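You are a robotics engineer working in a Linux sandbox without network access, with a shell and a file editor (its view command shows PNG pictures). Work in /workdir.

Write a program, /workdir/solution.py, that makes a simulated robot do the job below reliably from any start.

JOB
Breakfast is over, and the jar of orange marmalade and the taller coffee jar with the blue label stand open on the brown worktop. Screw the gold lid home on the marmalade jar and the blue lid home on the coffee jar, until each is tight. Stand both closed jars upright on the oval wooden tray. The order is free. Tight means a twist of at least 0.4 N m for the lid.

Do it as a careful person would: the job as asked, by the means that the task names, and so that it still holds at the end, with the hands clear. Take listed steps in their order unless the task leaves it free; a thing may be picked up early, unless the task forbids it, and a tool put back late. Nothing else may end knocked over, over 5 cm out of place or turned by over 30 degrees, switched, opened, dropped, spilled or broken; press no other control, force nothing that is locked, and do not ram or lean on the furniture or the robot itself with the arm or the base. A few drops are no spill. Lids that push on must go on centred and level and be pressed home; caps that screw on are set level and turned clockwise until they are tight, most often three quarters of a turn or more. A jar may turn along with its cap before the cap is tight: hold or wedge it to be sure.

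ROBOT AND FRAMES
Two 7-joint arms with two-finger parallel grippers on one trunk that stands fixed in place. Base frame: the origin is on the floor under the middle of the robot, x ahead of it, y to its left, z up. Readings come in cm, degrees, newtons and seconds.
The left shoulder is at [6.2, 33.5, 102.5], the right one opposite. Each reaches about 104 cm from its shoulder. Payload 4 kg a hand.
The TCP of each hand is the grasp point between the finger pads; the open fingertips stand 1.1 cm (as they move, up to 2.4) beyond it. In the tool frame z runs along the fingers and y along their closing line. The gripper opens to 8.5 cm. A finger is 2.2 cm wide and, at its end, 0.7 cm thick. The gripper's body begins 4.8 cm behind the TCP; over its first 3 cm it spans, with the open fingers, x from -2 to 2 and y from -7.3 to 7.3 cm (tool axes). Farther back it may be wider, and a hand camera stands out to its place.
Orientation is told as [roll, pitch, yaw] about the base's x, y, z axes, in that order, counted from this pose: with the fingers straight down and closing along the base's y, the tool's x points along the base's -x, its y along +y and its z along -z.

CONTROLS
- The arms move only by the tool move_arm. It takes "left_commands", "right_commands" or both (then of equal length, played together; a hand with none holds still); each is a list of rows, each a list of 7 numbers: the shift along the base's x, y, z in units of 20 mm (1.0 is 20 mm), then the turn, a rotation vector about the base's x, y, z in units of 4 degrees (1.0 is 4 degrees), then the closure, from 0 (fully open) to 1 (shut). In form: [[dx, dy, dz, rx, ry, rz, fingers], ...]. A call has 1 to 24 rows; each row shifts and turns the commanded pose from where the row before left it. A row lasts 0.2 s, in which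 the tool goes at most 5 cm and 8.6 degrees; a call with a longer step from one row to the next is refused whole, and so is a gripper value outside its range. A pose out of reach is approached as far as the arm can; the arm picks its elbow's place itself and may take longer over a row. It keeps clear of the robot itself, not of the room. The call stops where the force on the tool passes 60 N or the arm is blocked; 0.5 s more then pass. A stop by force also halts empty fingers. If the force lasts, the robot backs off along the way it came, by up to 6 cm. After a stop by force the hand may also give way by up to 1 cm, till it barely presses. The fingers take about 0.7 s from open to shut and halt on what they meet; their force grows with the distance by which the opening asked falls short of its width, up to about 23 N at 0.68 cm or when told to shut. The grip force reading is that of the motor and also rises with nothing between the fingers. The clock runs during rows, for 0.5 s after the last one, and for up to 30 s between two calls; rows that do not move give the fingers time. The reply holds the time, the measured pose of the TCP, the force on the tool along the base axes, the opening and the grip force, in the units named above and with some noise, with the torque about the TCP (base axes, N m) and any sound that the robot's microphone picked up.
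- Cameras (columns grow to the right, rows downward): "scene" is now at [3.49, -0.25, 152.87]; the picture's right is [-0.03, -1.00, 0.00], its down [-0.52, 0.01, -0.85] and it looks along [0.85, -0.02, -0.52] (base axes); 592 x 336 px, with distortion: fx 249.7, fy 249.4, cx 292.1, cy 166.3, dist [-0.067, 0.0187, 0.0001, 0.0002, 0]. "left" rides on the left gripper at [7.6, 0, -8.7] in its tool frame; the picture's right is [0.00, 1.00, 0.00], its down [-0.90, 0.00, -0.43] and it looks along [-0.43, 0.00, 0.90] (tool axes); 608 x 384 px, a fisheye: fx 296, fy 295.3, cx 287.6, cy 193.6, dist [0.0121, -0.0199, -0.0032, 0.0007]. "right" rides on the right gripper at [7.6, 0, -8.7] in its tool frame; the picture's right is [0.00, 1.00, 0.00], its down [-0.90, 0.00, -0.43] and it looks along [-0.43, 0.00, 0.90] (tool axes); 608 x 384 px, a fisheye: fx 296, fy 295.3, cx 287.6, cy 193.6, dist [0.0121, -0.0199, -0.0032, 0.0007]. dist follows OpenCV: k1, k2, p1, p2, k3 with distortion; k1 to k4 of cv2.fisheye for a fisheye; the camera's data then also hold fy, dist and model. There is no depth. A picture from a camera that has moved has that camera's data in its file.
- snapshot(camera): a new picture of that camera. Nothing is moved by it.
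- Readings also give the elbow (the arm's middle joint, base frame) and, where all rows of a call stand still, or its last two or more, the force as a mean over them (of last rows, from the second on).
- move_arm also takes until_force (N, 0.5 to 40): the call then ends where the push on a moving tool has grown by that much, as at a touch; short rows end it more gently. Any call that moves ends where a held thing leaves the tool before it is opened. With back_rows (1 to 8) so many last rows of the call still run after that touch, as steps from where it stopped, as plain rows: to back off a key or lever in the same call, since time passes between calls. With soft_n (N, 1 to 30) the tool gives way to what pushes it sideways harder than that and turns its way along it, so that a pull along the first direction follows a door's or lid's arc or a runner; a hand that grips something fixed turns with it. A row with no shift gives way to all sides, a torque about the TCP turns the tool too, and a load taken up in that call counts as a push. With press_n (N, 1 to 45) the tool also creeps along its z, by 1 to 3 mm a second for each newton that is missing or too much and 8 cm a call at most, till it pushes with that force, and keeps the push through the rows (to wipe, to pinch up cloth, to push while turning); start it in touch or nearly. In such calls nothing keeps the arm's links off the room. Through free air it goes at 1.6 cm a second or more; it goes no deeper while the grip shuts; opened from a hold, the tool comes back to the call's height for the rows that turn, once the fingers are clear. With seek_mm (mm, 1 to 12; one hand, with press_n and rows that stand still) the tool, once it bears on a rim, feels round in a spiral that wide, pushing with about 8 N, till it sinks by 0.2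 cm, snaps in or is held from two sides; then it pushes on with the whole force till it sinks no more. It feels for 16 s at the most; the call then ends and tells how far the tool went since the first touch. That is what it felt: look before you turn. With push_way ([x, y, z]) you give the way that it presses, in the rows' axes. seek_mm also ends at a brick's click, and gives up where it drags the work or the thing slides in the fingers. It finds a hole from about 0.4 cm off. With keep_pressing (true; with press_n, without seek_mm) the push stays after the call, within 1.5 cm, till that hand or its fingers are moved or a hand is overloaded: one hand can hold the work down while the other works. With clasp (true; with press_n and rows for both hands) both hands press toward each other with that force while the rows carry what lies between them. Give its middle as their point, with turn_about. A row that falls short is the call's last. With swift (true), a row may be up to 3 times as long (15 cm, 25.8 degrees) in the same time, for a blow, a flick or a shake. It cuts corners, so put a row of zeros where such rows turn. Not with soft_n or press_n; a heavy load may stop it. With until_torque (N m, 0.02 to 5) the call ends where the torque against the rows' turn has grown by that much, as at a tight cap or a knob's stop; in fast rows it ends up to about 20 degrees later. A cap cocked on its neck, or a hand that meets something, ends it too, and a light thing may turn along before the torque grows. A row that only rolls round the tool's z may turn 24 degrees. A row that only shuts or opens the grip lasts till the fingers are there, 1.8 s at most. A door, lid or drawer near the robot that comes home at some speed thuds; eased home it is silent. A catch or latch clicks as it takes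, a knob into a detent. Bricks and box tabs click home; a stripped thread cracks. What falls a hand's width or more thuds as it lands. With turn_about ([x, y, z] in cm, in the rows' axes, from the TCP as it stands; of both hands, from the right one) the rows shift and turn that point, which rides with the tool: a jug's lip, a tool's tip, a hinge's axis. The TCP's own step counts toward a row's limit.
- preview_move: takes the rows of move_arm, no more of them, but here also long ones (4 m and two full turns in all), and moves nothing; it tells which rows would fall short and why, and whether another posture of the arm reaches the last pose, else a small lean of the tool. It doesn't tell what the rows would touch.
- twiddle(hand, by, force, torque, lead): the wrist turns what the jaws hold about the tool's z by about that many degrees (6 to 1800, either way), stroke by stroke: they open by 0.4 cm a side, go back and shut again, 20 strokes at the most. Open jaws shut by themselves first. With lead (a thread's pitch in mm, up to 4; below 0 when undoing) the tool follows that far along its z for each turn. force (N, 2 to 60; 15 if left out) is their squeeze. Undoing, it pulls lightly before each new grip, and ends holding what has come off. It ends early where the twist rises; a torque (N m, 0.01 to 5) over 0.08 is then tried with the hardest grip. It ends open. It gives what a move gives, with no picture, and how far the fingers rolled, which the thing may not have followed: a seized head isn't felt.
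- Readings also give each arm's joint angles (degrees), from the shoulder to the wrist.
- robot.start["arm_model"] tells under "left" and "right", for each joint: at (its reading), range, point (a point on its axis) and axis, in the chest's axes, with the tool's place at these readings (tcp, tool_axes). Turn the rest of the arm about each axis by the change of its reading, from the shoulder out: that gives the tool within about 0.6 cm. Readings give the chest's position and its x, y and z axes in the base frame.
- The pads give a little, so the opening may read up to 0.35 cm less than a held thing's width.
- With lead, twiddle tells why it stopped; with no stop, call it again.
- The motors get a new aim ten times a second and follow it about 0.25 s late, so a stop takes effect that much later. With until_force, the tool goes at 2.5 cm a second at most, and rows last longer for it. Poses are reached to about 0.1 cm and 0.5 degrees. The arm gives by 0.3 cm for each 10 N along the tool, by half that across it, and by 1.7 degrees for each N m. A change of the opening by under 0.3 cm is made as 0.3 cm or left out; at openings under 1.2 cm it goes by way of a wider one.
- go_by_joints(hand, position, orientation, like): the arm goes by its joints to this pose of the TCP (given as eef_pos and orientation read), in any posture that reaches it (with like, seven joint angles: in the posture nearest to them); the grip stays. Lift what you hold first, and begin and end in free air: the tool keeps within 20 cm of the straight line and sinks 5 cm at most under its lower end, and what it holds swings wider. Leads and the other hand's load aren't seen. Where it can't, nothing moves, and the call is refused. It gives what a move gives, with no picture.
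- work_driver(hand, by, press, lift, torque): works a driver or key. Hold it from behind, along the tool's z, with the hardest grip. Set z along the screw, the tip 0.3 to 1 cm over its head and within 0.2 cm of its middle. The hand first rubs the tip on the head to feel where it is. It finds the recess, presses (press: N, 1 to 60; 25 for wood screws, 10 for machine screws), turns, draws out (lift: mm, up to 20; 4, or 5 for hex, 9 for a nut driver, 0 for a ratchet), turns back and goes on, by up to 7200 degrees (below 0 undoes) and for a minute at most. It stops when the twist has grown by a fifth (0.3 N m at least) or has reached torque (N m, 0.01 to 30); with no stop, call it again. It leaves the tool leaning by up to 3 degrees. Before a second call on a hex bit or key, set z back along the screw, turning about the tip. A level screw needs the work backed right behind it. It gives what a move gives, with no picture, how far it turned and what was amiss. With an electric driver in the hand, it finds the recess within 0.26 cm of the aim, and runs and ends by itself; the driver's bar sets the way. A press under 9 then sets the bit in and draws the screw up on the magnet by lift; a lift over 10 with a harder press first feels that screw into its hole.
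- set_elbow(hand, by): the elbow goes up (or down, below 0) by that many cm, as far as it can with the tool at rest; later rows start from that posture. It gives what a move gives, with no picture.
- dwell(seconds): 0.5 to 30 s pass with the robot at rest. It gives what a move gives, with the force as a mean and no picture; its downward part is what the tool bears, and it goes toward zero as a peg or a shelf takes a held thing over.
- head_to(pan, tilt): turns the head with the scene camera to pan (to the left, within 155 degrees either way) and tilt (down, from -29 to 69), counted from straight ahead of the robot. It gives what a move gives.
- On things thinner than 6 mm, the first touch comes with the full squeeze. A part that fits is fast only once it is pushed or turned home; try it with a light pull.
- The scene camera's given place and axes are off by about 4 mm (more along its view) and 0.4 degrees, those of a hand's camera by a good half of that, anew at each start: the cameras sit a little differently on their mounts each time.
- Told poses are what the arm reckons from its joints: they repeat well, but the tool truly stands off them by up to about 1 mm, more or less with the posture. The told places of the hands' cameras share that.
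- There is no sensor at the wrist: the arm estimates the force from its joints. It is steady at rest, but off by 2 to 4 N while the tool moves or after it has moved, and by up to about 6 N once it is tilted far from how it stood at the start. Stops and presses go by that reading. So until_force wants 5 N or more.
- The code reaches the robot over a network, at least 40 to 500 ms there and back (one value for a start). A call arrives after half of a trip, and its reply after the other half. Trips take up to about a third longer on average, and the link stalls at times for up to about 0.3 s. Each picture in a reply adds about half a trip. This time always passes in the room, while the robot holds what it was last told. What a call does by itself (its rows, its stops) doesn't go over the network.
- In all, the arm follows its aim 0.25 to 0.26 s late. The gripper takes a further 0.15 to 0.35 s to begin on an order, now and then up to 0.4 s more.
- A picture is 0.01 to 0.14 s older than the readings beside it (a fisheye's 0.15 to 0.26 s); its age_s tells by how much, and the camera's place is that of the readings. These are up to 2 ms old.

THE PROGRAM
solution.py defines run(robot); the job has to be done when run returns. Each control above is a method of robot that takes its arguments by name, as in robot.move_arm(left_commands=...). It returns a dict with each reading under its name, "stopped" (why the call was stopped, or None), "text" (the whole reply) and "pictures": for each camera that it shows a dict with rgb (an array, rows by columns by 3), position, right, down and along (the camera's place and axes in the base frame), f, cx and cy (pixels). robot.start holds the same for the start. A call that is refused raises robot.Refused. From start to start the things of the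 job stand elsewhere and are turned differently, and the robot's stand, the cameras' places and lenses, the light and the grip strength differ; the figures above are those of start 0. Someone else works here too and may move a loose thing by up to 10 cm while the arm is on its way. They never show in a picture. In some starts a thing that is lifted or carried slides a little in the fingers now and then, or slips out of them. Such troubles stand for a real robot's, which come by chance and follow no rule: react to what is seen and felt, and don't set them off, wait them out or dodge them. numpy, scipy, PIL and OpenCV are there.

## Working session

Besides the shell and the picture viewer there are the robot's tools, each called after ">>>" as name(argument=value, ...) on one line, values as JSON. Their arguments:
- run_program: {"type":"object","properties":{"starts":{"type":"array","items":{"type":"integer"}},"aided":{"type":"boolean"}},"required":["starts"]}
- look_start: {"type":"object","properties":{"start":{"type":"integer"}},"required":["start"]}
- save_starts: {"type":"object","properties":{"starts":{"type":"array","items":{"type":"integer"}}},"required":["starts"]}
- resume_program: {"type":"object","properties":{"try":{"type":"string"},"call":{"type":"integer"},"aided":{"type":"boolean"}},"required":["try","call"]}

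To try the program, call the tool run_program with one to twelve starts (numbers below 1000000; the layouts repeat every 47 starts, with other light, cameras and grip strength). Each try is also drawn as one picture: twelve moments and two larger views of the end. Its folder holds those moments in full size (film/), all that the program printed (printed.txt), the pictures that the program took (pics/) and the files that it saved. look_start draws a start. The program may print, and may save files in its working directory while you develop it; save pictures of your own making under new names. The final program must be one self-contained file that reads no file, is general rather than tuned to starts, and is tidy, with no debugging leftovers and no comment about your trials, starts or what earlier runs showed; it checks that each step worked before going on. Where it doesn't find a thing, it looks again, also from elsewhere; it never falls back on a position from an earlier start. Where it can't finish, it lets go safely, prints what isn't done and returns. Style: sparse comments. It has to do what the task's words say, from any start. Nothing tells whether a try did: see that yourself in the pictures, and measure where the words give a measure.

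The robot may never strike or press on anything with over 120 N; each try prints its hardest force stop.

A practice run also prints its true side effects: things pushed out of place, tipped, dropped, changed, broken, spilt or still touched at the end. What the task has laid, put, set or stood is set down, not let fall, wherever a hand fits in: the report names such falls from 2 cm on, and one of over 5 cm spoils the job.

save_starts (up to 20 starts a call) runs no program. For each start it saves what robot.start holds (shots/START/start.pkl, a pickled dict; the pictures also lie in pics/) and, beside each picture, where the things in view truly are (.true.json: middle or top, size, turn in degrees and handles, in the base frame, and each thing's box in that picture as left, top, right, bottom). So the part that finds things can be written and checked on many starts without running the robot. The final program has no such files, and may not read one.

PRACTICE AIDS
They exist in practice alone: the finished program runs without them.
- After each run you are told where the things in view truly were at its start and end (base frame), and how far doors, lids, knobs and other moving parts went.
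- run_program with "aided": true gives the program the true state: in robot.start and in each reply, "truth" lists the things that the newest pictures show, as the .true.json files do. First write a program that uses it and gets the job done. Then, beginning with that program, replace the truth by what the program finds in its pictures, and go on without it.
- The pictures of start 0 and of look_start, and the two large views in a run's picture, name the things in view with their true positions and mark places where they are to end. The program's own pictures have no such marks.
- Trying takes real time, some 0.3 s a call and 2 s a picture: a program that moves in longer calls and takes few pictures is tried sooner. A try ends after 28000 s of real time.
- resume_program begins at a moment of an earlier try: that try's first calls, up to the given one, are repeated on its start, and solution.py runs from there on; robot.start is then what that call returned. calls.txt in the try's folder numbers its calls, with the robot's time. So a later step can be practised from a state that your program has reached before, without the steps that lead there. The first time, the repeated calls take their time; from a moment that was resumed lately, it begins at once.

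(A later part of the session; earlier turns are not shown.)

```bash
cd /workdir && ls . src dev runs && cat src/p1_world.py
```

```text
.:
dev
pics
runs
shots
solution.py
src
start0

dev:
base.py
build_aided.sh
cam.py
e1.py
e2.py
e3.py
e4.py
e5.py
e6.py
e7.py
e8.py
e9.py
ev.py
log.py
m.png
m0.png
m1.png
mont.py
plan_test.py
summ.py
truth_eyes.py

runs:
003_start3
004_start1
005_start1
006_start1
007_start1
008_start1
009_start1
010_start1
011_start31
012_start31
013_start1
014_start1
015_start1
016_start1
017_start31
018_start2
019_start1
019_start2
019_start3
019_start8

src:
p1_world.py
p3_plan.py
p4_act.py
"""Screw the lids on the marmalade and coffee jars and stand both on the tray.

The left hand takes a jar from the side, brings it within the right hand's
reach and holds it there; the right hand screws the lid on from above.

Lengths are in cm and angles in degrees. A place on the worktop is a complex
number x + iy. A pose is [x, y, z, heading, lean]: the fingers lean from
straight down towards the heading, with the hand camera on that side.
"""
import contextlib
import itertools

import cv2
import numpy as np
from scipy.optimize import least_squares
from scipy.spatial.transform import Rotation

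TOP = 84.8                 # height of the worktop
SAFE = 107.5               # TCP height at which a hand passes over the jars
SHOULDER = {'left': 6.2 + 33.5j, 'right': 6.2 - 33.5j}
SHOULDER_Z = 102.5
ARM = 72.8                 # shoulder to wrist, elbow slightly bent
HAND = 30.95               # wrist to TCP
LIFT_REACH = 90.0          # farther out an arm can only slide a jar
CAMERA_OUT = 7.5           # hand camera's distance from the tool axis
HOLD_Z, HOLD_LEAN = 6.0, 89.0
LOW_LIFT, HIGH_LIFT = 1.2, 2.0   # carrying height over the worktop, and over what is crossed


class Trouble(Exception):
    """A step did not go as planned."""


def unit(degrees):
    return np.exp(1j * np.radians(degrees))


def place_of(pose):
    return pose[..., 0] + 1j * pose[..., 1]


def pose_at(place, z, heading, lean):
    parts = np.broadcast_arrays(np.real(place), np.imag(place), z, heading, lean)
    return np.stack(parts, -1).astype(float)


def bearing(hand, place):
    return np.degrees(np.angle(place - SHOULDER[hand]))


def grid(xs, ys):
    return np.add.outer(xs, 1j * np.asarray(ys))


def tool_axes(pose):
    turn = Rotation.from_euler('ZY', [pose[3], -pose[4]], degrees=True)
    return turn.as_matrix() * [1, -1, -1]


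def backed(pose, distance):
    """The pose drawn back along the fingers."""
    lean = np.radians(pose[..., 4])
    place = place_of(pose) - distance * np.sin(lean) * unit(pose[..., 3])
    return pose_at(place, pose[..., 2] + distance * np.cos(lean), pose[..., 3], pose[..., 4])


class Round:
    """An upright cylinder on the worktop."""

    def __init__(self, name, radius, height, at=None):
        self.name, self.radius, self.height, self.at = name, radius, height, at
        self.floor = 0.0

    @property
    def top(self):
        return self.floor + self.height

    def gap(self, place):
        return abs(place - self.at) - self.radius


class Lid(Round):
    leans = (0.0, 12.0, 24.0, 36.0)
    look_back, stand_off = 6.0, 2.0

    def __init__(self, name, radius, height, grip, travel):
        super().__init__(name, radius, height)
        self.width, self.grip = 2 * radius, grip
        self.travel = travel       # how far it sinks from the jar's rim until tight

    def grip_z(self, lean):
        lean = np.radians(lean)
        return self.grip - 1.9 * (1 - np.cos(lean)) + 1.1 * np.sin(lean)


class Jar(Round):
    look_back, stand_off = 11.0, 6.0

    def __init__(self, name, radius, height, width, grip, lean, lid):
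        super().__init__(name, radius, height)
        self.width, self.grip, self.leans, self.lid = width, grip, (lean,), lid
        self.closed = False

    @property
    def top(self):
        return self.floor + self.height + 0.4 * self.closed

    def grip_z(self, lean):
        return self.grip


class Tray:
    name = 'tray'
    half, corner = 16.8 + 12.2j, 9.5
    top, inside = 1.7, 0.6
    at, way = None, 0.0

    def gap(self, place):
        local = (place - self.at) / unit(self.way)
        u = abs(local.real) - self.half.real + self.corner
        v = abs(local.imag) - self.half.imag + self.corner
        outer = np.hypot(np.maximum(u, 0), np.maximum(v, 0))
        return outer + np.minimum(np.maximum(u, v), 0) - self.corner


class Worktop:
    """What stands where."""
    depth = 41.0

    def __init__(self):
        gold = Lid('gold lid', 3.05, 1.4, 2.25, 1.05)
        blue = Lid('blue lid', 3.27, 2.6, 2.6, 2.2)
        self.jars = [Jar('marmalade jar', 3.6, 10.3, 7.12, 5.7, 72.0, gold),
                     Jar('coffee jar', 4.0, 16.3, 7.45, 6.4, 77.0, blue)]
        self.tray = Tray()
        self.front = self.side = None
        self.cramped = False       # things may be carried over the lids

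    @property
    def open_jars(self):
        return [jar for jar in self.jars if not jar.closed]

    @property
    def things(self):
        return [self.tray, *self.jars, *(jar.lid for jar in self.open_jars)]

    def others(self, thing):
        return [other for other in self.things if other is not thing]

    def margin(self, place):
        """Distance from the nearest edge."""
        x = np.real(place) - self.front
        return np.minimum(np.minimum(x, self.depth - x), np.imag(place) - self.side)

    def served(self, jar):
        return jar.closed and self.tray.gap(jar.at) < -jar.radius - 1.0
```

```bash
cd /workdir && cat src/p3_plan.py
```

```text
# ---------------------------------------------------------------- planning

def hand_outline():
    """Points on the open hand and the wrist, in the tool frame."""
    sections = [(1.1, 5.1, 1.3), (1.3, 5.8, -1.5), (1.5, 6.5, -3), (2, 7.4, -5), (2, 7.4, -7.8),
                (2, 4.5, -4.8), (2, 1.5, -4.8)]
    points = [(a * x, b * y, z) for x, y, z in sections for a in (-1, 1) for b in (-1, 1)]
    for z in (-8.3, -11, -14, -18, -22, -26, -31):
        points += [(p.real, p.imag, z) for p in 5.3 * unit(np.arange(0, 360, 30))]
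    points += [(9.8, y, z) for y in (-2.5, 0, 2.5) for z in (-8.3, -12)]
    points += [(8.5, y, -16) for y in (-4.5, 0, 4.5)]
    return np.array(points, np.float32)


OUTLINE = hand_outline()


def clearance(poses, things):
    """Least gap between the hand and the things; a gap overhead counts double."""
    x, y, z = OUTLINE.T
    lean = np.radians(poses[..., 4:])
    ahead = x * np.cos(lean) + z * np.sin(lean)
    height = poses[..., 2:3] - TOP + x * np.sin(lean) - z * np.cos(lean)
    place = place_of(poses)[..., None] + (ahead + 1j * y) * unit(poses[..., 3:4])
    return np.min([np.maximum(t.gap(place), 2 * (height - t.top)).min(-1) for t in things], 0)


def stretch(hand, poses):
    """Distance from the shoulder to the wrist."""
    wrist = backed(poses, HAND)
    return np.hypot(abs(place_of(wrist) - SHOULDER[hand]), wrist[..., 2] - SHOULDER_Z)


def reachable(hand, poses):
    distance = stretch(hand, poses)
    return (distance > 26) & (distance < np.where(poses[..., 4] > 60, ARM - 2, ARM))


def within_reach(hand, pose, arm=ARM):
    """The pose, drawn in towards the shoulder as far as the arm needs."""
    wrist = backed(pose, HAND)
    out = place_of(wrist) - SHOULDER[hand]
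    most = np.sqrt(arm ** 2 - (wrist[..., 2] - SHOULDER_Z) ** 2)
    place = place_of(pose) - out * np.maximum(1 - most / abs(out), 0)
    return pose_at(place, pose[..., 2], pose[..., 3], pose[..., 4])


def overhead(hand, pose):
    high = pose_at(place_of(pose), np.maximum(pose[..., 2], SAFE), pose[..., 3], pose[..., 4])
    return within_reach(hand, high, ARM - 0.5)


def way_in(hand, thing, grip):
    """The poses on the way to a grip: overhead, then where the camera looks at the thing."""
    look = within_reach(hand, backed(grip, thing.look_back))
    return overhead(hand, look), look


def grip_pose(hand, thing, place, swing, lean, floor=0.0):
    return pose_at(place, TOP + floor + thing.grip_z(lean), bearing(hand, place) + swing, lean)


def hold_pose(pose):
    """The level grip in which the left hand steadies a jar, its camera out of the way."""
    return pose_at(place_of(pose), TOP + HOLD_Z, pose[..., 3], HOLD_LEAN)


def hold_space(pose):
    """The room that the left arm takes in that grip."""
    parts = [(4.5, 7.6, 8.5), (11, 6, 17), (17, 7.5, 17), (24, 8.5, 17), (31, 9, 20), (38, 9, 60)]
    return [Round('left arm', radius, height, place_of(pose) - back * unit(pose[3]))
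            for back, radius, height in parts]


def grip_costs(hand, thing, grips, things):
    """How awkward each grip is to come to; infinite where the hand doesn't fit or reach."""
    high, look = way_in(hand, thing, grips)
    path = np.concatenate([np.linspace(grips, look, 4), np.linspace(look, high, 4)[1:]])
    gap = clearance(path, things).min(0)
    swing = grips[..., 3] - bearing(hand, place_of(grips))
    cost = 3 * np.maximum(3.5 - gap, 0) + abs(swing) / np.where(grips[..., 4] > 0, 8, 60)
    cost += np.maximum(stretch(hand, grips) - ARM + 3, 0)
    fits = (gap > 0.9) & reachable(hand, grips) & (stretch(hand, look) > 26)
    return np.where(fits, cost, np.inf)


def swings(lean):
    return np.arange(-32, 33, 8) if lean > 0 else np.arange(-150, 151, 15)


def best_grips(hand, thing, lean, things, count=1):
    grips = grip_pose(hand, thing, thing.at, swings(lean), lean, thing.floor)
    costs = grip_costs(hand, thing, grips, things)
    return [(costs[i], grips[i]) for i in np.argsort(costs)[:count] if costs[i] < np.inf]


@contextlib.contextmanager
def supposing(thing, **state):
    was = dict(vars(thing))
    vars(thing).update(state)
    yield
    vars(thing).update(was)


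def spread(places, costs, count, apart):
    """Indices of the cheapest places that lie some way apart."""
    chosen = []
    for i in np.argsort(costs):
        if costs[i] == np.inf or len(chosen) == count:
            break
        if all(abs(places[i] - places[k]) >= apart for k in chosen):
            chosen.append(i)
    return chosen


def route(top, hand, thing, start, end):
    """Cost and poses of the best low way on which to carry a thing from one grip to another."""
    a, b, others = place_of(start), place_of(end), top.others(thing)
    steps = np.arange(-14, 15, 3.5)
    bends = grid(steps, steps).ravel()
    near_a, near_b = a + bends, b + bends
    first = np.concatenate([near_a, np.repeat(near_a, len(bends))[::7], near_b])
    second = np.concatenate([near_a, np.tile(near_b, len(bends))[::7], near_b])
    corners = np.stack(np.broadcast_arrays(a, first, second, b), 1)
    lengths = np.cumsum(abs(np.diff(corners, prepend=a)), 1)
    share = np.linspace(0, 1, int(abs(b - a) / 1.5) + 10)
    places = np.array([np.interp(share * s[-1], s, c) for s, c in zip(lengths, corners)])

    lift = np.full(places.shape, LOW_LIFT)
    gap = np.full(len(places), np.inf)
    for other in others:
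        beside = other.gap(places) - thing.radius
        if other is top.tray or (top.cramped and isinstance(other, Lid)):
            lift = np.maximum(lift, other.top + HIGH_LIFT - 0.8 * np.maximum(beside - 1, 0))
        else:
            gap = np.minimum(gap, beside.min(1) + 0.3 * isinstance(other, Lid))
    swing = np.interp(share, [0, 1], [p[3] - bearing(hand, place_of(p)) for p in (start, end)])
    poses = grip_pose(hand, thing, places, swing, start[4], lift)
    reach, margin = abs(places - SHOULDER[hand]), top.margin(places)
    fits = (gap > 0.9) & (margin.min(1) > min(top.margin(a), top.margin(b), 5) - 0.3)
    fits &= reachable(hand, poses).all(1) & ((reach < LIFT_REACH + 1) | (lift == LOW_LIFT)).all(1)
    fits &= reach.max(1) < max(reach[0, 0], LIFT_REACH) + 0.1
    cost = 0.15 * lengths[:, -1] + 2 * lift.mean(1) + np.maximum(8 - margin, 0).mean(1)
    order = np.argsort(cost + 3 * np.maximum(3.5 - gap, 0))
    order = order[fits[order]]
    order = np.append(order[:30], order[30::6])
    if not len(order):
        return np.inf, None
    gap = np.minimum(gap[order], clearance(poses[order], others).min(1))
    cost = np.where(gap > 0.9, cost[order] + 3 * np.maximum(3.5 - gap, 0), np.inf)
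    return cost.min(), [start, *poses[order[cost.argmin()]], end]


def plan_carry(top, hand, thing, ends):
    """The best route to one of the ends, each a cost and a grip; None if there is none."""
    best = np.inf, None
    for end_cost, end in ends:
        for cost, start in best_grips(hand, thing, end[4], top.others(thing), 3):
            if cost + end_cost + 2.4 < best[0]:
                way_cost, poses = route(top, hand, thing, start, end)
                if cost + end_cost + way_cost < best[0]:
                    best = cost + end_cost + way_cost, poses
    return best[1]


def free_grips(top, hand, thing, places, costs, lean, floor=0.0):
    """Grips with which the thing could be set down at the places, and their costs."""
    others = top.others(thing)
    gap = np.min([t.gap(places) for t in others if not (floor and t is top.tray)], 0) - thing.radius
    free = (gap > 0.8) & (abs(places - SHOULDER[hand]) < LIFT_REACH)
    free &= top.margin(places) > thing.radius + 1.4
    costs = (costs + 1.5 * np.maximum(2.5 - gap, 0))[free]
    grips = grip_pose(hand, thing, places[free, None], swings(lean), lean, floor)
    if not free.any():
        return np.zeros(0), grips.reshape(-1, 5)
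    return (costs[:, None] + grip_costs(hand, thing, grips, others)).ravel(), grips.reshape(-1, 5)


def lid_grip(top, jar, hold):
    """Cost and grip to pick the lid from above while the left hand holds its jar."""
    held = Round(jar.name, jar.radius, jar.height, place_of(hold))
    things = [t for t in top.others(jar.lid) if t is not jar] + [held] + hold_space(hold)
    return (best_grips('right', jar.lid, 0.0, things) or [(np.inf, None)])[0]


def work_spots(top, jar):
    """Where the left hand can hold the jar for the right one to put the lid on."""
    if not best_grips('right', jar.lid, 0.0, [t for t in top.others(jar.lid) if t is not jar]):
        return []
    out = jar.radius + 1.5 + np.array([0, 1, 2, 3.5, 5, 7, 9, 12])
    places = np.append(grid(top.front + out, top.side + np.append(out, np.arange(20, 34, 2.5))), jar.at)
    over = pose_at(places, TOP + jar.height + jar.lid.grip + 0.9, 0, 0)
    turning = pose_at(places[:, None], TOP + jar.height + 1, np.arange(0, 360, 20), 0)
    fits = reachable('right', over) & (clearance(turning, top.others(jar)).min(1) > 1)
    places, over = places[fits], over[fits]
    costs = np.maximum(9 - top.margin(places), 0) + np.maximum(stretch('right', over) - ARM + 2, 0)
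    costs, grips = free_grips(top, 'left', jar, places, costs - 20 * (places == jar.at), jar.leans[0])
    costs[clearance(hold_pose(grips), top.others(jar)) < 0.9] = np.inf
    for i in np.flatnonzero(costs < np.inf):
        if jar.lid.gap(place_of(grips[i])) < jar.radius + 2.5:
            costs[i] = np.inf
    spots = []
    for i in np.argsort(costs)[:150]:
        if costs[i] == np.inf or len(spots) == 5:
            break
        if all(abs(place_of(grips[i] - grip)) > 1.9 for _, grip in spots):
            cost = costs[i] + lid_grip(top, jar, grips[i])[0]
            if cost < np.inf:
                spots.append((cost, grips[i]))
    return sorted(spots, key=lambda spot: spot[0])


def plan_closing(top, jar):
    """How many needs are met (a spot, a grip, ways to and from the spot), and the route if all are."""
    spots, grips = work_spots(top, jar), best_grips('left', jar, jar.leans[0], top.others(jar))
    if not (spots and grips):
        return bool(spots) + bool(grips), None
    there = abs(place_of(spots[0][1]) - jar.at) < 0.01
    poses = [spots[0][1]] if there else plan_carry(top, 'left', jar, spots)
    if poses:
        with supposing(jar, at=place_of(poses[-1]), closed=True):
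            if plan_serving(top, jar):
                return 3, poses
    return 2, None


def plan_room(top):
    """A thing to move first so that a jar can be closed: hand, thing and route."""
    before = {jar: plan_closing(top, jar)[0] for jar in top.open_jars}
    places = grid(top.front + np.arange(5.5, 36, 2), top.side + np.arange(5.5, 40, 2)).ravel()
    for jar in sorted(before, key=before.get, reverse=True):
        rest = [t for t in top.things if t not in (top.tray, jar, jar.lid)]
        own = [jar, jar.lid] if work_spots(top, jar) else [jar.lid, jar]
        for thing, hand in itertools.product(own + rest, ('left', 'right')):
            if isinstance(thing, Lid) and hand == 'left':
                continue
            leans = [l for l in thing.leans if best_grips(hand, thing, l, top.others(thing))]
            if not leans:
                continue
            if isinstance(thing, Lid):
                reach = abs(places - SHOULDER['right'])
                costs = np.maximum(reach - 68, 0) + 0.7 * np.maximum(top.side + 26 - places.imag, 0)
                costs[reach > 70.5] = np.inf
            else:
                costs = 0.7 * np.maximum(abs(places - SHOULDER['left']) - 88, 0)
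                costs += sum(np.maximum(10 - j.lid.gap(places), 0) for j in top.open_jars)
            costs += 0.1 * abs(places - thing.at) + np.maximum(7.5 - top.margin(places), 0)
            near = np.argsort(costs)[:120]
            costs, grips = free_grips(top, hand, thing, places[near], costs[near], leans[0])
            for i in spread(place_of(grips), costs, 6, 3.5):
                with supposing(thing, at=place_of(grips[i])):
                    better = plan_closing(top, jar)[0] > before[jar]
                poses = better and plan_carry(top, hand, thing, [(0, grips[i])])
                if poses:
                    return hand, thing, poses
    return None


def plan_serving(top, jar):
    """The route to the tray; the first jar goes to its far end."""
    tray = top.tray
    far = unit(tray.way) * np.sign((unit(tray.way) / unit(30)).real)
    first = not any(top.served(other) for other in top.jars)
    steps = np.arange(-12, 12.1, 1.5)
    places = (tray.at + grid(steps, steps)).ravel()
    places = places[tray.gap(places) < -jar.radius - 3]
    costs = 0.6 * abs(places - tray.at - (6.5 if first else -6) * far)
    costs += np.maximum(tray.gap(places) + jar.radius + 5, 0)
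    costs, grips = free_grips(top, 'left', jar, places, costs, jar.leans[0], tray.inside)
    return plan_carry(top, 'left', jar, [(costs[i], grips[i]) for i in spread(place_of(grips), costs, 5, 2.5)])


def plan_step(top):
    """What to do next: the hand, the thing, its route and whether a lid then goes on."""
    for top.cramped in (False, True):
        for jar in top.jars:
            poses = jar.closed and not top.served(jar) and plan_serving(top, jar)
            if poses:
                return 'left', jar, poses, False
        for jar in top.open_jars:
            poses = plan_closing(top, jar)[1]
            if poses:
                return 'left', jar, poses, True
        move = plan_room(top)
        if move:
            return *move, False
    raise Trouble('there is no room to go on')
```

```bash
cd /workdir && cat src/p4_act.py
```

```text
# ---------------------------------------------------------------- acting

class Body:
    """The robot and its latest readings."""

    def __init__(self, robot):
        self.robot, self.state = robot, robot.start

    def call(self, control, **arguments):
        try:
            reply = getattr(self.robot, control)(**arguments)
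        except self.robot.Refused as refusal:
            raise Trouble(f'{control} was refused: {refusal}') from None
        if 'left_eef_pos' in reply:
            self.state = reply
        return reply


class Arm:
    def __init__(self, body, name):
        self.body, self.name = body, name
        self.mirror = 1 if name == 'right' else -1
        self.closure = 0.0

    def read(self, key):
        return np.array(self.body.state[f'{self.name}_{key}'])

    @property
    def axes(self):
        return Rotation.from_euler('xyz', self.read('orientation'), degrees=True).as_matrix() * [-1, 1, -1]

    @property
    def pose(self):
        position, (_, y, z) = self.read('eef_pos'), self.axes.T
        expected = bearing(self.name, place_of(position)) + self.mirror * self.read('joint angles')[6]
        heading = expected + np.degrees(np.angle(1j * place_of(y) / unit(expected)))
        lean = np.degrees(np.arctan2((place_of(z) / unit(heading)).real, -z[2]))
        return np.array([*position, heading, lean])

    def rows(self, poses, step, turn):
        last, axes, rows = self.pose, self.axes, []
        for pose in poses:
            change = pose - last
            count = max(np.linalg.norm(change[:3]) / step, np.linalg.norm(change[3:]) / turn, 1)
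            for point in np.linspace(last, pose, int(np.ceil(count)) + 1)[1:]:
                spin = Rotation.from_matrix(tool_axes(point) @ axes.T).as_rotvec(degrees=True)
                rows.append([*(point - last)[:3] / 2, *spin / 4, self.closure])
                last, axes = point, tool_axes(point)
        return rows

    def play(self, rows, **options):
        """Run rows; returns why they were stopped, if they were."""
        for i in range(0, len(rows), 24):
            commands = {f'{self.name}_commands': np.array(rows[i:i + 24], float).tolist()}
            stopped = self.body.call('move_arm', **commands, **options)['stopped']
            if stopped:
                return stopped
        return None

    def still(self, count=1):
        return [[0, 0, 0, 0, 0, 0, self.closure]] * count

    def move(self, *poses, step=4.0, turn=7.0, within=1.0, **options):
        stopped = self.play(self.rows(poses, step, turn) + self.still(), **options)
        if stopped or np.linalg.norm((self.pose - poses[-1])[:3]) > within:
            raise Trouble(f'the {self.name} hand did not arrive ({stopped or "it fell short"})')

    def lower(self, z, force=7.0):
        """Go straight down to z or until the hand bears on something."""
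        pose = self.pose
        pose[2] = z
        return self.play(self.rows([pose], 0.3, 7.0), until_force=force)

    def grip(self, closure):
        self.closure = closure
        self.play(self.still())
        return self.read('grip_width')

    def holds(self, thing):
        return self.closure > 0 and abs(self.read('grip_width') - thing.width) < 0.45

    def fold(self, pose):
        """Go by the joints to a pose, with the elbow up and the wrist untwisted."""
        base = self.mirror * bearing(self.name, place_of(pose))
        like = [base, 20, 0, 130, 0, -45, 0] if pose[4] > 60 else [base, 5, 0, 100, 0, 35, 0]
        orientation = Rotation.from_matrix(tool_axes(pose) * [-1, 1, -1]).as_euler('xyz', degrees=True)
        reply = self.body.call('go_by_joints', hand=self.name, position=pose[:3].tolist(),
                               orientation=orientation.tolist(), like=[float(q) for q in like])
        if reply['stopped']:
            raise Trouble(f'the {self.name} arm did not arrive ({reply["stopped"]})')

    def withdraw(self, distance):
        """Open, draw the fingers back and rise."""
        self.grip(0.0)
        back = backed(self.pose, distance)
        self.move(within_reach(self.name, back), step=2.5, within=3.0)
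        self.move(overhead(self.name, back), within=3.0)


LEFT_REST = np.array([63.0, 19.0, 110.0, -22.0, 77.0])
RIGHT_REST = np.array([55.0, -21.0, 113.0, 14.0, 40.0])
RIGHT_LEVEL = np.array([63.0, -22.0, 110.0, 12.0, 77.0])


class Job:
    def __init__(self, robot):
        self.body = Body(robot)
        self.left, self.right = Arm(self.body, 'left'), Arm(self.body, 'right')
        self.top = Worktop()
        self.eyes = Eyes(self.body, self.top, (self.left, self.right))

    def rest(self, arm):
        pose = LEFT_REST if arm is self.left else RIGHT_REST
        if arm.pose[2] < SAFE - 1:
            arm.withdraw(11.0 if arm.pose[4] > 60 else 5.0)
        if arm is self.right and arm.pose[4] > 60:
            arm.move(RIGHT_LEVEL)
            arm.fold(pose)
        elif abs(arm.pose - pose).max() > 2:
            arm.move(pose)
        if abs(arm.read('joint angles')[2]) > 12:
            arm.fold(pose)

    def survey(self, thorough):
        """Find everything, from more places if the views from the rest poses aren't enough."""
        views = self.eyes.take('scene', 'left', 'right')
        if not thorough and self.eyes.survey(views):
            return
        for left, right in (((-3, -14, 0, -6, 0), (10, -3, 1, 0, 5)), ((8, 0, 2, -20, -3), (7, 8, 3, -25, 0))):
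            for arm, rest, change in ((self.left, LEFT_REST, left), (self.right, RIGHT_REST, right)):
                arm.move(rest + change)
                views += self.eyes.take(arm.name)
                arm.move(rest)
            if self.eyes.survey(views):
                return
        raise Trouble('not everything was found')

    def approach(self, arm, thing, grip):
        """Bring the open hand round a thing, looking again on the way; returns the grip."""
        planned = place_of(grip)
        high, look = way_in(arm.name, thing, grip)
        arm.move(high)
        self.eyes.watch(arm)
        arm.move(look)
        self.eyes.aim(arm, thing)
        if abs(thing.at - planned) > 1.2:
            raise Trouble(f'the {thing.name} is not where it was')
        grip = pose_at(thing.at, *grip[2:])
        arm.move(backed(grip, thing.stand_off), step=2.0)
        arm.move(grip, step=1.0, until_force=12)
        return grip

    def seize(self, arm, thing):
        width = arm.grip(1.0)
        if not arm.holds(thing):
            raise Trouble(f'the fingers closed to {width:.1f} cm, not on the {thing.name}')

    def carry(self, arm, thing, poses):
        """Take a thing along a route and set it down; the open hand stays round it."""
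        self.approach(arm, thing, poses[0])
        self.seize(arm, thing)
        first = pose_at(thing.at, *poses[1][2:])
        try:
            arm.move(first, step=0.6, within=2.0)
            arm.move(*poses[2:-1], step=1.6, turn=4.0)
            self.eyes.carried(arm, thing)
        finally:
            if arm.holds(thing):
                arm.lower(poses[-1][2] - 0.5)
            thing.at = place_of(arm.pose)
            arm.grip(0.0)
        thing.floor = self.top.tray.inside * (self.top.tray.gap(thing.at) < 0)

    def close(self, jar, poses):
        left, right, lid = self.left, self.right, jar.lid
        if len(poses) > 1:
            self.carry(left, jar, poses)
        else:
            self.approach(left, jar, poses[0])
        hold = hold_pose(left.pose)
        left.move(hold, step=1.0, turn=3.0)
        self.seize(left, jar)
        grip = lid_grip(self.top, jar, hold)[1]
        if grip is None:
            raise Trouble(f'there is no room to pick the {lid.name}')
        grip = self.approach(right, lid, grip)
        self.seize(right, lid)
        self.eyes.held(lid)
        high, look = way_in('right', lid, grip)
        right.move(backed(grip, lid.stand_off), look, high, step=2.5)
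        self.start_thread(jar)
        self.tighten(jar)

    def start_thread(self, jar):
        right, lid = self.right, jar.lid
        out = bearing('right', jar.at)
        on_rim = TOP + jar.height + lid.grip
        for attempt in range(3):
            right.move(pose_at(jar.at - CAMERA_OUT * unit(out + 60), SAFE, out + 60, 0))
            mouth = self.eyes.mouth(jar)
            self.eyes.held(lid)
            above = pose_at(mouth, on_rim + 0.9, out + 150, 0)
            right.move(overhead('right', above), above, step=2.0)
            right.move(above)
            right.lower(on_rim - lid.travel, force=6.0)
            turned = right.pose - [0, 0, 0, 220, 0]
            right.play(right.rows([turned], 1.0, 10.0), press_n=6, until_torque=0.5)
            if on_rim - right.pose[2] > 0.6 * lid.travel:
                return
            right.move(pose_at(mouth, on_rim + 0.9, *right.pose[3:]), step=0.5)
            right.move(overhead('right', right.pose))
        raise Trouble(f'the {lid.name} did not find its thread')

    def tighten(self, jar):
        right = self.right
        for attempt in range(3):
            self.body.call('twiddle', hand='right', by=540, force=20, torque=0.7, lead=3)
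            right.grip(1.0)
            before = right.read('torque')[2]
            right.play(right.rows([right.pose - [0, 0, 0, 5, 0]], 1.0, 2.5) + right.still(3))
            twist = right.read('torque')[2] - before
            right.grip(0.0)
            if twist > 0.5:
                jar.closed = True
                return
        raise Trouble(f'the {jar.lid.name} did not get tight')

    def next_step(self):
        hand, thing, poses, closing = plan_step(self.top)
        arm = getattr(self, hand)
        if closing:
            return self.close(thing, poses)
        if arm is self.right and isinstance(thing, Jar):
            arm.fold(RIGHT_LEVEL)
        return self.carry(arm, thing, poses)

    def work(self):
        self.left.fold(LEFT_REST)
        self.right.fold(RIGHT_REST)
        self.body.call('head_to', pan=-3, tilt=40)
        troubles, thorough = 0, True
        for _ in range(24):
            try:
                self.rest(self.right)
                self.rest(self.left)
                if troubles == 6:
                    break
                self.survey(thorough)
                if all(self.top.served(jar) for jar in self.top.jars):
                    return
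                self.next_step()
                thorough = False
            except Trouble as trouble:
                print(f'Looking again: {trouble}.')
                troubles, thorough = troubles + 1, True


def run(robot):
    Job(robot).work()
```

```bash
cd /workdir && cat dev/truth_eyes.py dev/log.py dev/build_aided.sh dev/ev.py dev/cam.py dev/mont.py dev/plan_test.py
```

```text
class Eyes:
    def __init__(s, body, top, arms): s.body, s.top, s.arms = body, top, arms; s.known={}
    def take(s,*cams):
        for c in cams: s.body.call('snapshot',camera=c)
        return []
    def sync(s,only=None):
        k=LOG['known']; out=0
        for t in s.top.things:
            if t.name in k and (only is None or t is only):
                p=complex(*k[t.name]['centre'][:2])
                if t.at is not None: out=max(out,abs(p-t.at))
                t.at=p
                if t is s.top.tray: t.way=k[t.name]['yaw']+90
        if s.top.front is None and 'blue lid' in k:
            p=s.top.jars[1].lid.at; s.top.front=p.real-8; s.top.side=p.imag-12.8
        return out
    def survey(s,views):
        s.sync(); return all(t.at is not None for t in s.top.things)
    def watch(s,arm):
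        s.take(arm.name)
        if s.sync()>1.5: raise Trouble('something has moved')
    def aim(s,arm,thing):
        s.take(arm.name); s.sync(thing)
    def carried(s,arm,thing): s.take(arm.name)
    def held(s,lid):
        if s.body.state['right_eef_pos'][2]<95: s.take('right')
    def mouth(s,jar):
        s.take('right'); s.sync(jar)
        return jar.at+OFF.pop(0) if OFF else jar.at
OFF=[]

# ---- dev logging
import pickle, sys, inspect
LOG={'known':{},'shots':[],'n':0}
def _name(t):
    n=t['name']
    if n=='lid' and 'size' in t: return 'blue lid' if t['size'][2]>2 else 'gold lid'
    return {'orange marmalade jar':'marmalade jar','coffee jar':'coffee jar','oval wooden tray':'tray','salt shaker':'salt'}.get(n)
_call=Body.call
def _logged(s,control,**k):
    o=_call(s,control,**k); LOG['n']+=1; st=s.state
    stack=[f.function for f in inspect.stack()[1:9] if f.function not in('play','_logged','work','run','take','<listcomp>','next_step','<module>','_run_code','_run_module_as_main','main')]
    tag='<'.join(stack[:3])
    for t in o.get('truth') or []:
        n=_name(t)
        if n and 'size' in t:
            old=LOG['known'].get(n); LOG['known'][n]=t
            if old and (np.linalg.norm(np.subtract(old['centre'],t['centre']))>.25 or abs(old['tilt']-t['tilt'])>1): print(f'        * {n} {old["centre"]} -> {t["centre"]} tilt {t["tilt"]} yaw {t["yaw"]}')
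    if control=='snapshot':
        c=k['camera']; pic=o['pictures'][c]; top=LOG['job'].top
        LOG['shots'].append({'n':LOG['n'],'cam':c,'tag':tag,'pic':{a:b for a,b in pic.items() if a!='rgb'},'truth':{_name(t):t for t in o.get('truth') or [] if _name(t) and 'size' in t},'known':dict(LOG['known']),
            'state':{a:b for a,b in st.items() if a not in('pictures','text','truth','arm_model')},'closed':[j.closed for j in top.jars],'at':{t.name:t.at for t in top.things}})
        pickle.dump(LOG['shots'],open('shots.pkl','wb'))
        print(f"{LOG['n']:3d} {st['time']:6.1f} snap {c} {tag}")
    else:
        h='left' if 'left_commands' in k or k.get('hand')=='left' else 'right'
        a=getattr(LOG['job'],h); f=lambda v,d=1:' '.join(f'{x:.{d}f}' for x in v)
        ex=[l for l in o['text'].split('\n') if l.strip() and not any(l.startswith(x) for x in('time','left_','right_','chest','head pan','truth')) and 'joints allow' not in l]
        print(f"{LOG['n']:3d} {st['time']:6.1f} {h[0].upper()} {control[:7]} {tag} | {f(a.pose[:3],2)} {f(a.pose[3:])} F {f(st[h+'_contact_force'])} Tz {st['right_torque'][2]} {st['left_torque'][2]} w {st[h+'_grip_width']} {st[h+'_grip_force']} q {f(st[h+'_joint angles'],0)}", *[e[:110] for e in ex])
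    return o
Body.call=_logged
_init=Job.__init__
def _init2(s,robot): LOG['job']=s; _init(s,robot)
Job.__init__=_init2
cd /workdir; cat src/p1_world.py dev/truth_eyes.py src/p3_plan.py src/p4_act.py dev/log.py $@ > solution.py; python -c "import ast;ast.parse(open('solution.py').read())"
import sys,re
for d in sys.argv[1:]:
    L=open(d+'/printed.txt').read().split('\n'); print('==',d)
    for i,l in enumerate(L):
        m=re.search(r' w ([\d.]+) ([\d.]+) ',l)
        if l.startswith('Looking') or 'Traceback' in l or 'leaves' in l or 'left the' in l: print(L[i-1][:200]); print('   ',l[:250])
        elif m and 1<float(m[1])<7.45 and float(m[2])<12 and 'twiddle' not in l: print('LOOSE',l[:200])
        elif l.strip().startswith('*'):
            n=next((x for x in L[i+1:] if not x.strip().startswith('*')),'')
            t=int(re.search(r'tilt (\d+)',l)[1])
            if t>2 or not any(k in n for k in('carry','close','start_thread')) or 'approach' in n: print('MOVED',l.strip(),'|',n[:90])
import numpy as np, cv2, pickle
def project(pic,P):
    d=np.asarray(P,float)-pic['position']
    x,y,z=d@pic['right'],d@pic['down'],d@pic['along']
    k=pic['dist']
    if pic['model']=='fisheye':
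        r=np.hypot(x,y)+1e-9; t=np.arctan2(r,z); t2=t*t
        s=t*(1+t2*(k[0]+t2*(k[1]+t2*(k[2]+t2*k[3]))))/r
        u,v=x*s,y*s
    else:
        z=np.maximum(z,1e-3); a,b=x/z,y/z; r2=a*a+b*b; s=1+r2*(k[0]+r2*(k[1]+r2*k[4]))
        u=a*s+2*k[2]*a*b+k[3]*(r2+2*a*a); v=b*s+k[2]*(r2+2*b*b)+2*k[3]*a*b
    return np.stack([pic['cx']+pic['f']*u,pic['cy']+pic['fy']*v],-1)
def rays(pic,uv):
    K=np.array([[pic['f'],0,pic['cx']],[0,pic['fy'],pic['cy']],[0,0,1]])
    uv=np.asarray(uv,float).reshape(-1,1,2)
    und=cv2.fisheye.undistortPoints if pic['model']=='fisheye' else cv2.undistortPoints
    n=und(uv,K,np.array(pic['dist'],float)).reshape(-1,2)
    d=n[:,:1]*pic['right']+n[:,1:]*pic['down']+pic['along']
    return d/np.linalg.norm(d,axis=1)[:,None]
def on_plane(pic,uv,z):
    d=rays(pic,uv); return pic['position']+d*((z-pic['position'][2])/d[:,2])[:,None]
def tri(obs):
    A=np.zeros((3,3));b=np.zeros(3)
    for pic,uv in obs:
        d=rays(pic,uv)[0]; M=np.eye(3)-np.outer(d,d); A+=M; b+=M@pic['position']
    return np.linalg.solve(A,b)
def load(n): return pickle.load(open(n,'rb'))['pic']
def ortho(pic,x0,x1,y0,y1,z,res):
    X,Y=np.meshgrid(np.arange(x1,x0,-res),np.arange(y1,y0,-res),indexing='ij')
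    uv=project(pic,np.stack([X,Y,np.full_like(X,z)],-1)).astype(np.float32)
    return cv2.remap(pic['rgb'],uv[...,0],uv[...,1],cv2.INTER_LINEAR)
import sys,pickle,cv2,numpy as np,glob
# usage: mont.py dir cols scale idx...
d=sys.argv[1]; cols=int(sys.argv[2]); sc=float(sys.argv[3]); idx=[int(a) for a in sys.argv[4:]]
ims=[]
for i in idx:
    f=glob.glob(f'{d}/v_{i:02d}_*.pkl')[0]; im=pickle.load(open(f,'rb'))['pic']['rgb']
    im=cv2.resize(im,(int(608*sc),int(384*sc)),interpolation=cv2.INTER_CUBIC); cv2.putText(im,f.split('/')[-1][2:-4],(5,15),0,.5,(255,255,0)); ims.append(im)
while len(ims)%cols: ims.append(ims[0]*0)
cv2.imwrite('/workdir/dev/m.png',np.vstack([np.hstack(ims[r:r+cols]) for r in range(0,len(ims),cols)])[...,::-1])
import sys,json,time,numpy as np
exec(open('/workdir/src/p1_world.py').read()+open('/workdir/src/p3_plan.py').read())
STAND={0:(5,-5),2:(5,0),4:(0,-5),7:(0,0),8:(0,0),9:(0,0),11:(0,0),12:(0,-5),18:(0,0),19:(0,0),20:(0,-5),21:(0,-5),27:(0,0),33:(5,-5)}
def layout(s):
    th={}
    for c in ['scene','left','right']:
        for t in json.load(open(f'/workdir/shots/{s}/pics/000_{c}.true.json'))['things']:
            if 'size' in t: th[t['name']+(str(t['size'][2]) if t['name']=='lid' else '')]=t
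    w=Worktop(); C=lambda n: complex(*th[n]['centre'][:2])
    off=C('lid2.6')-(67-19j) if 'lid2.6' in th else C('lid1.4')-(68-6j) if 'lid1.4' in th else complex(*STAND[s])
    w.jars[0].at=C('orange marmalade jar'); w.jars[1].at=C('coffee jar'); w.jars[0].lid.at=68-6j+off; w.jars[1].lid.at=67-19j+off
    w.tray.at=C('oval wooden tray'); w.tray.way=th['oval wooden tray']['yaw']+90
    w.front=59+off.real; w.side=-31.8+off.imag
    return w
def f(p): return f"({p[0]:.1f},{p[1]:.1f}|{p[3]:.0f})"
def play(w,rng=None):
    log=[]; moved=rng is None
    for n in range(12):
        if not moved and rng.random()<.5:
            for _ in range(50):
                t=rng.choice([t for t in w.things if t is not w.tray and not(t in w.jars and w.served(t))]); p=t.at+rng.uniform(4,10)*unit(rng.uniform(0,360))
                if w.margin(p)>t.radius and min(o.gap(p) for o in w.others(t))>t.radius+1.5:
                    t.at=p; moved=True; log.append(f'MOVED {t.name} {p:.1f}'); break
        if all(w.served(j) for j in w.jars): return True,log
        try: h,t,r,c=plan_step(w)
        except Trouble: return False,log+['no room']
        t.at=place_of(r[-1]); t.floor=.6*(w.tray.gap(t.at)<0)
        if c: t.closed=True
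        log.append(f"{'!'*w.cramped}{'CLOSE' if c else h[0]} {t.name[:4]} {f(r[0])}>{f(r[-1])}"+(f' l{r[0][4]:.0f}' if 0<r[0][4]<60 else ''))
    return False,log
if __name__=='__main__':
    seed=int(sys.argv[1]) if len(sys.argv)>1 else 0
    for s in range(37):
        t=time.time(); w=layout(s); ok,log=play(w,np.random.default_rng(seed*100+s) if seed else None)
        if not seed or not ok: print(s,ok,f'{time.time()-t:.1f}s',f'front {w.front:.0f} side {w.side:.0f}','; '.join(log),flush=True)
```

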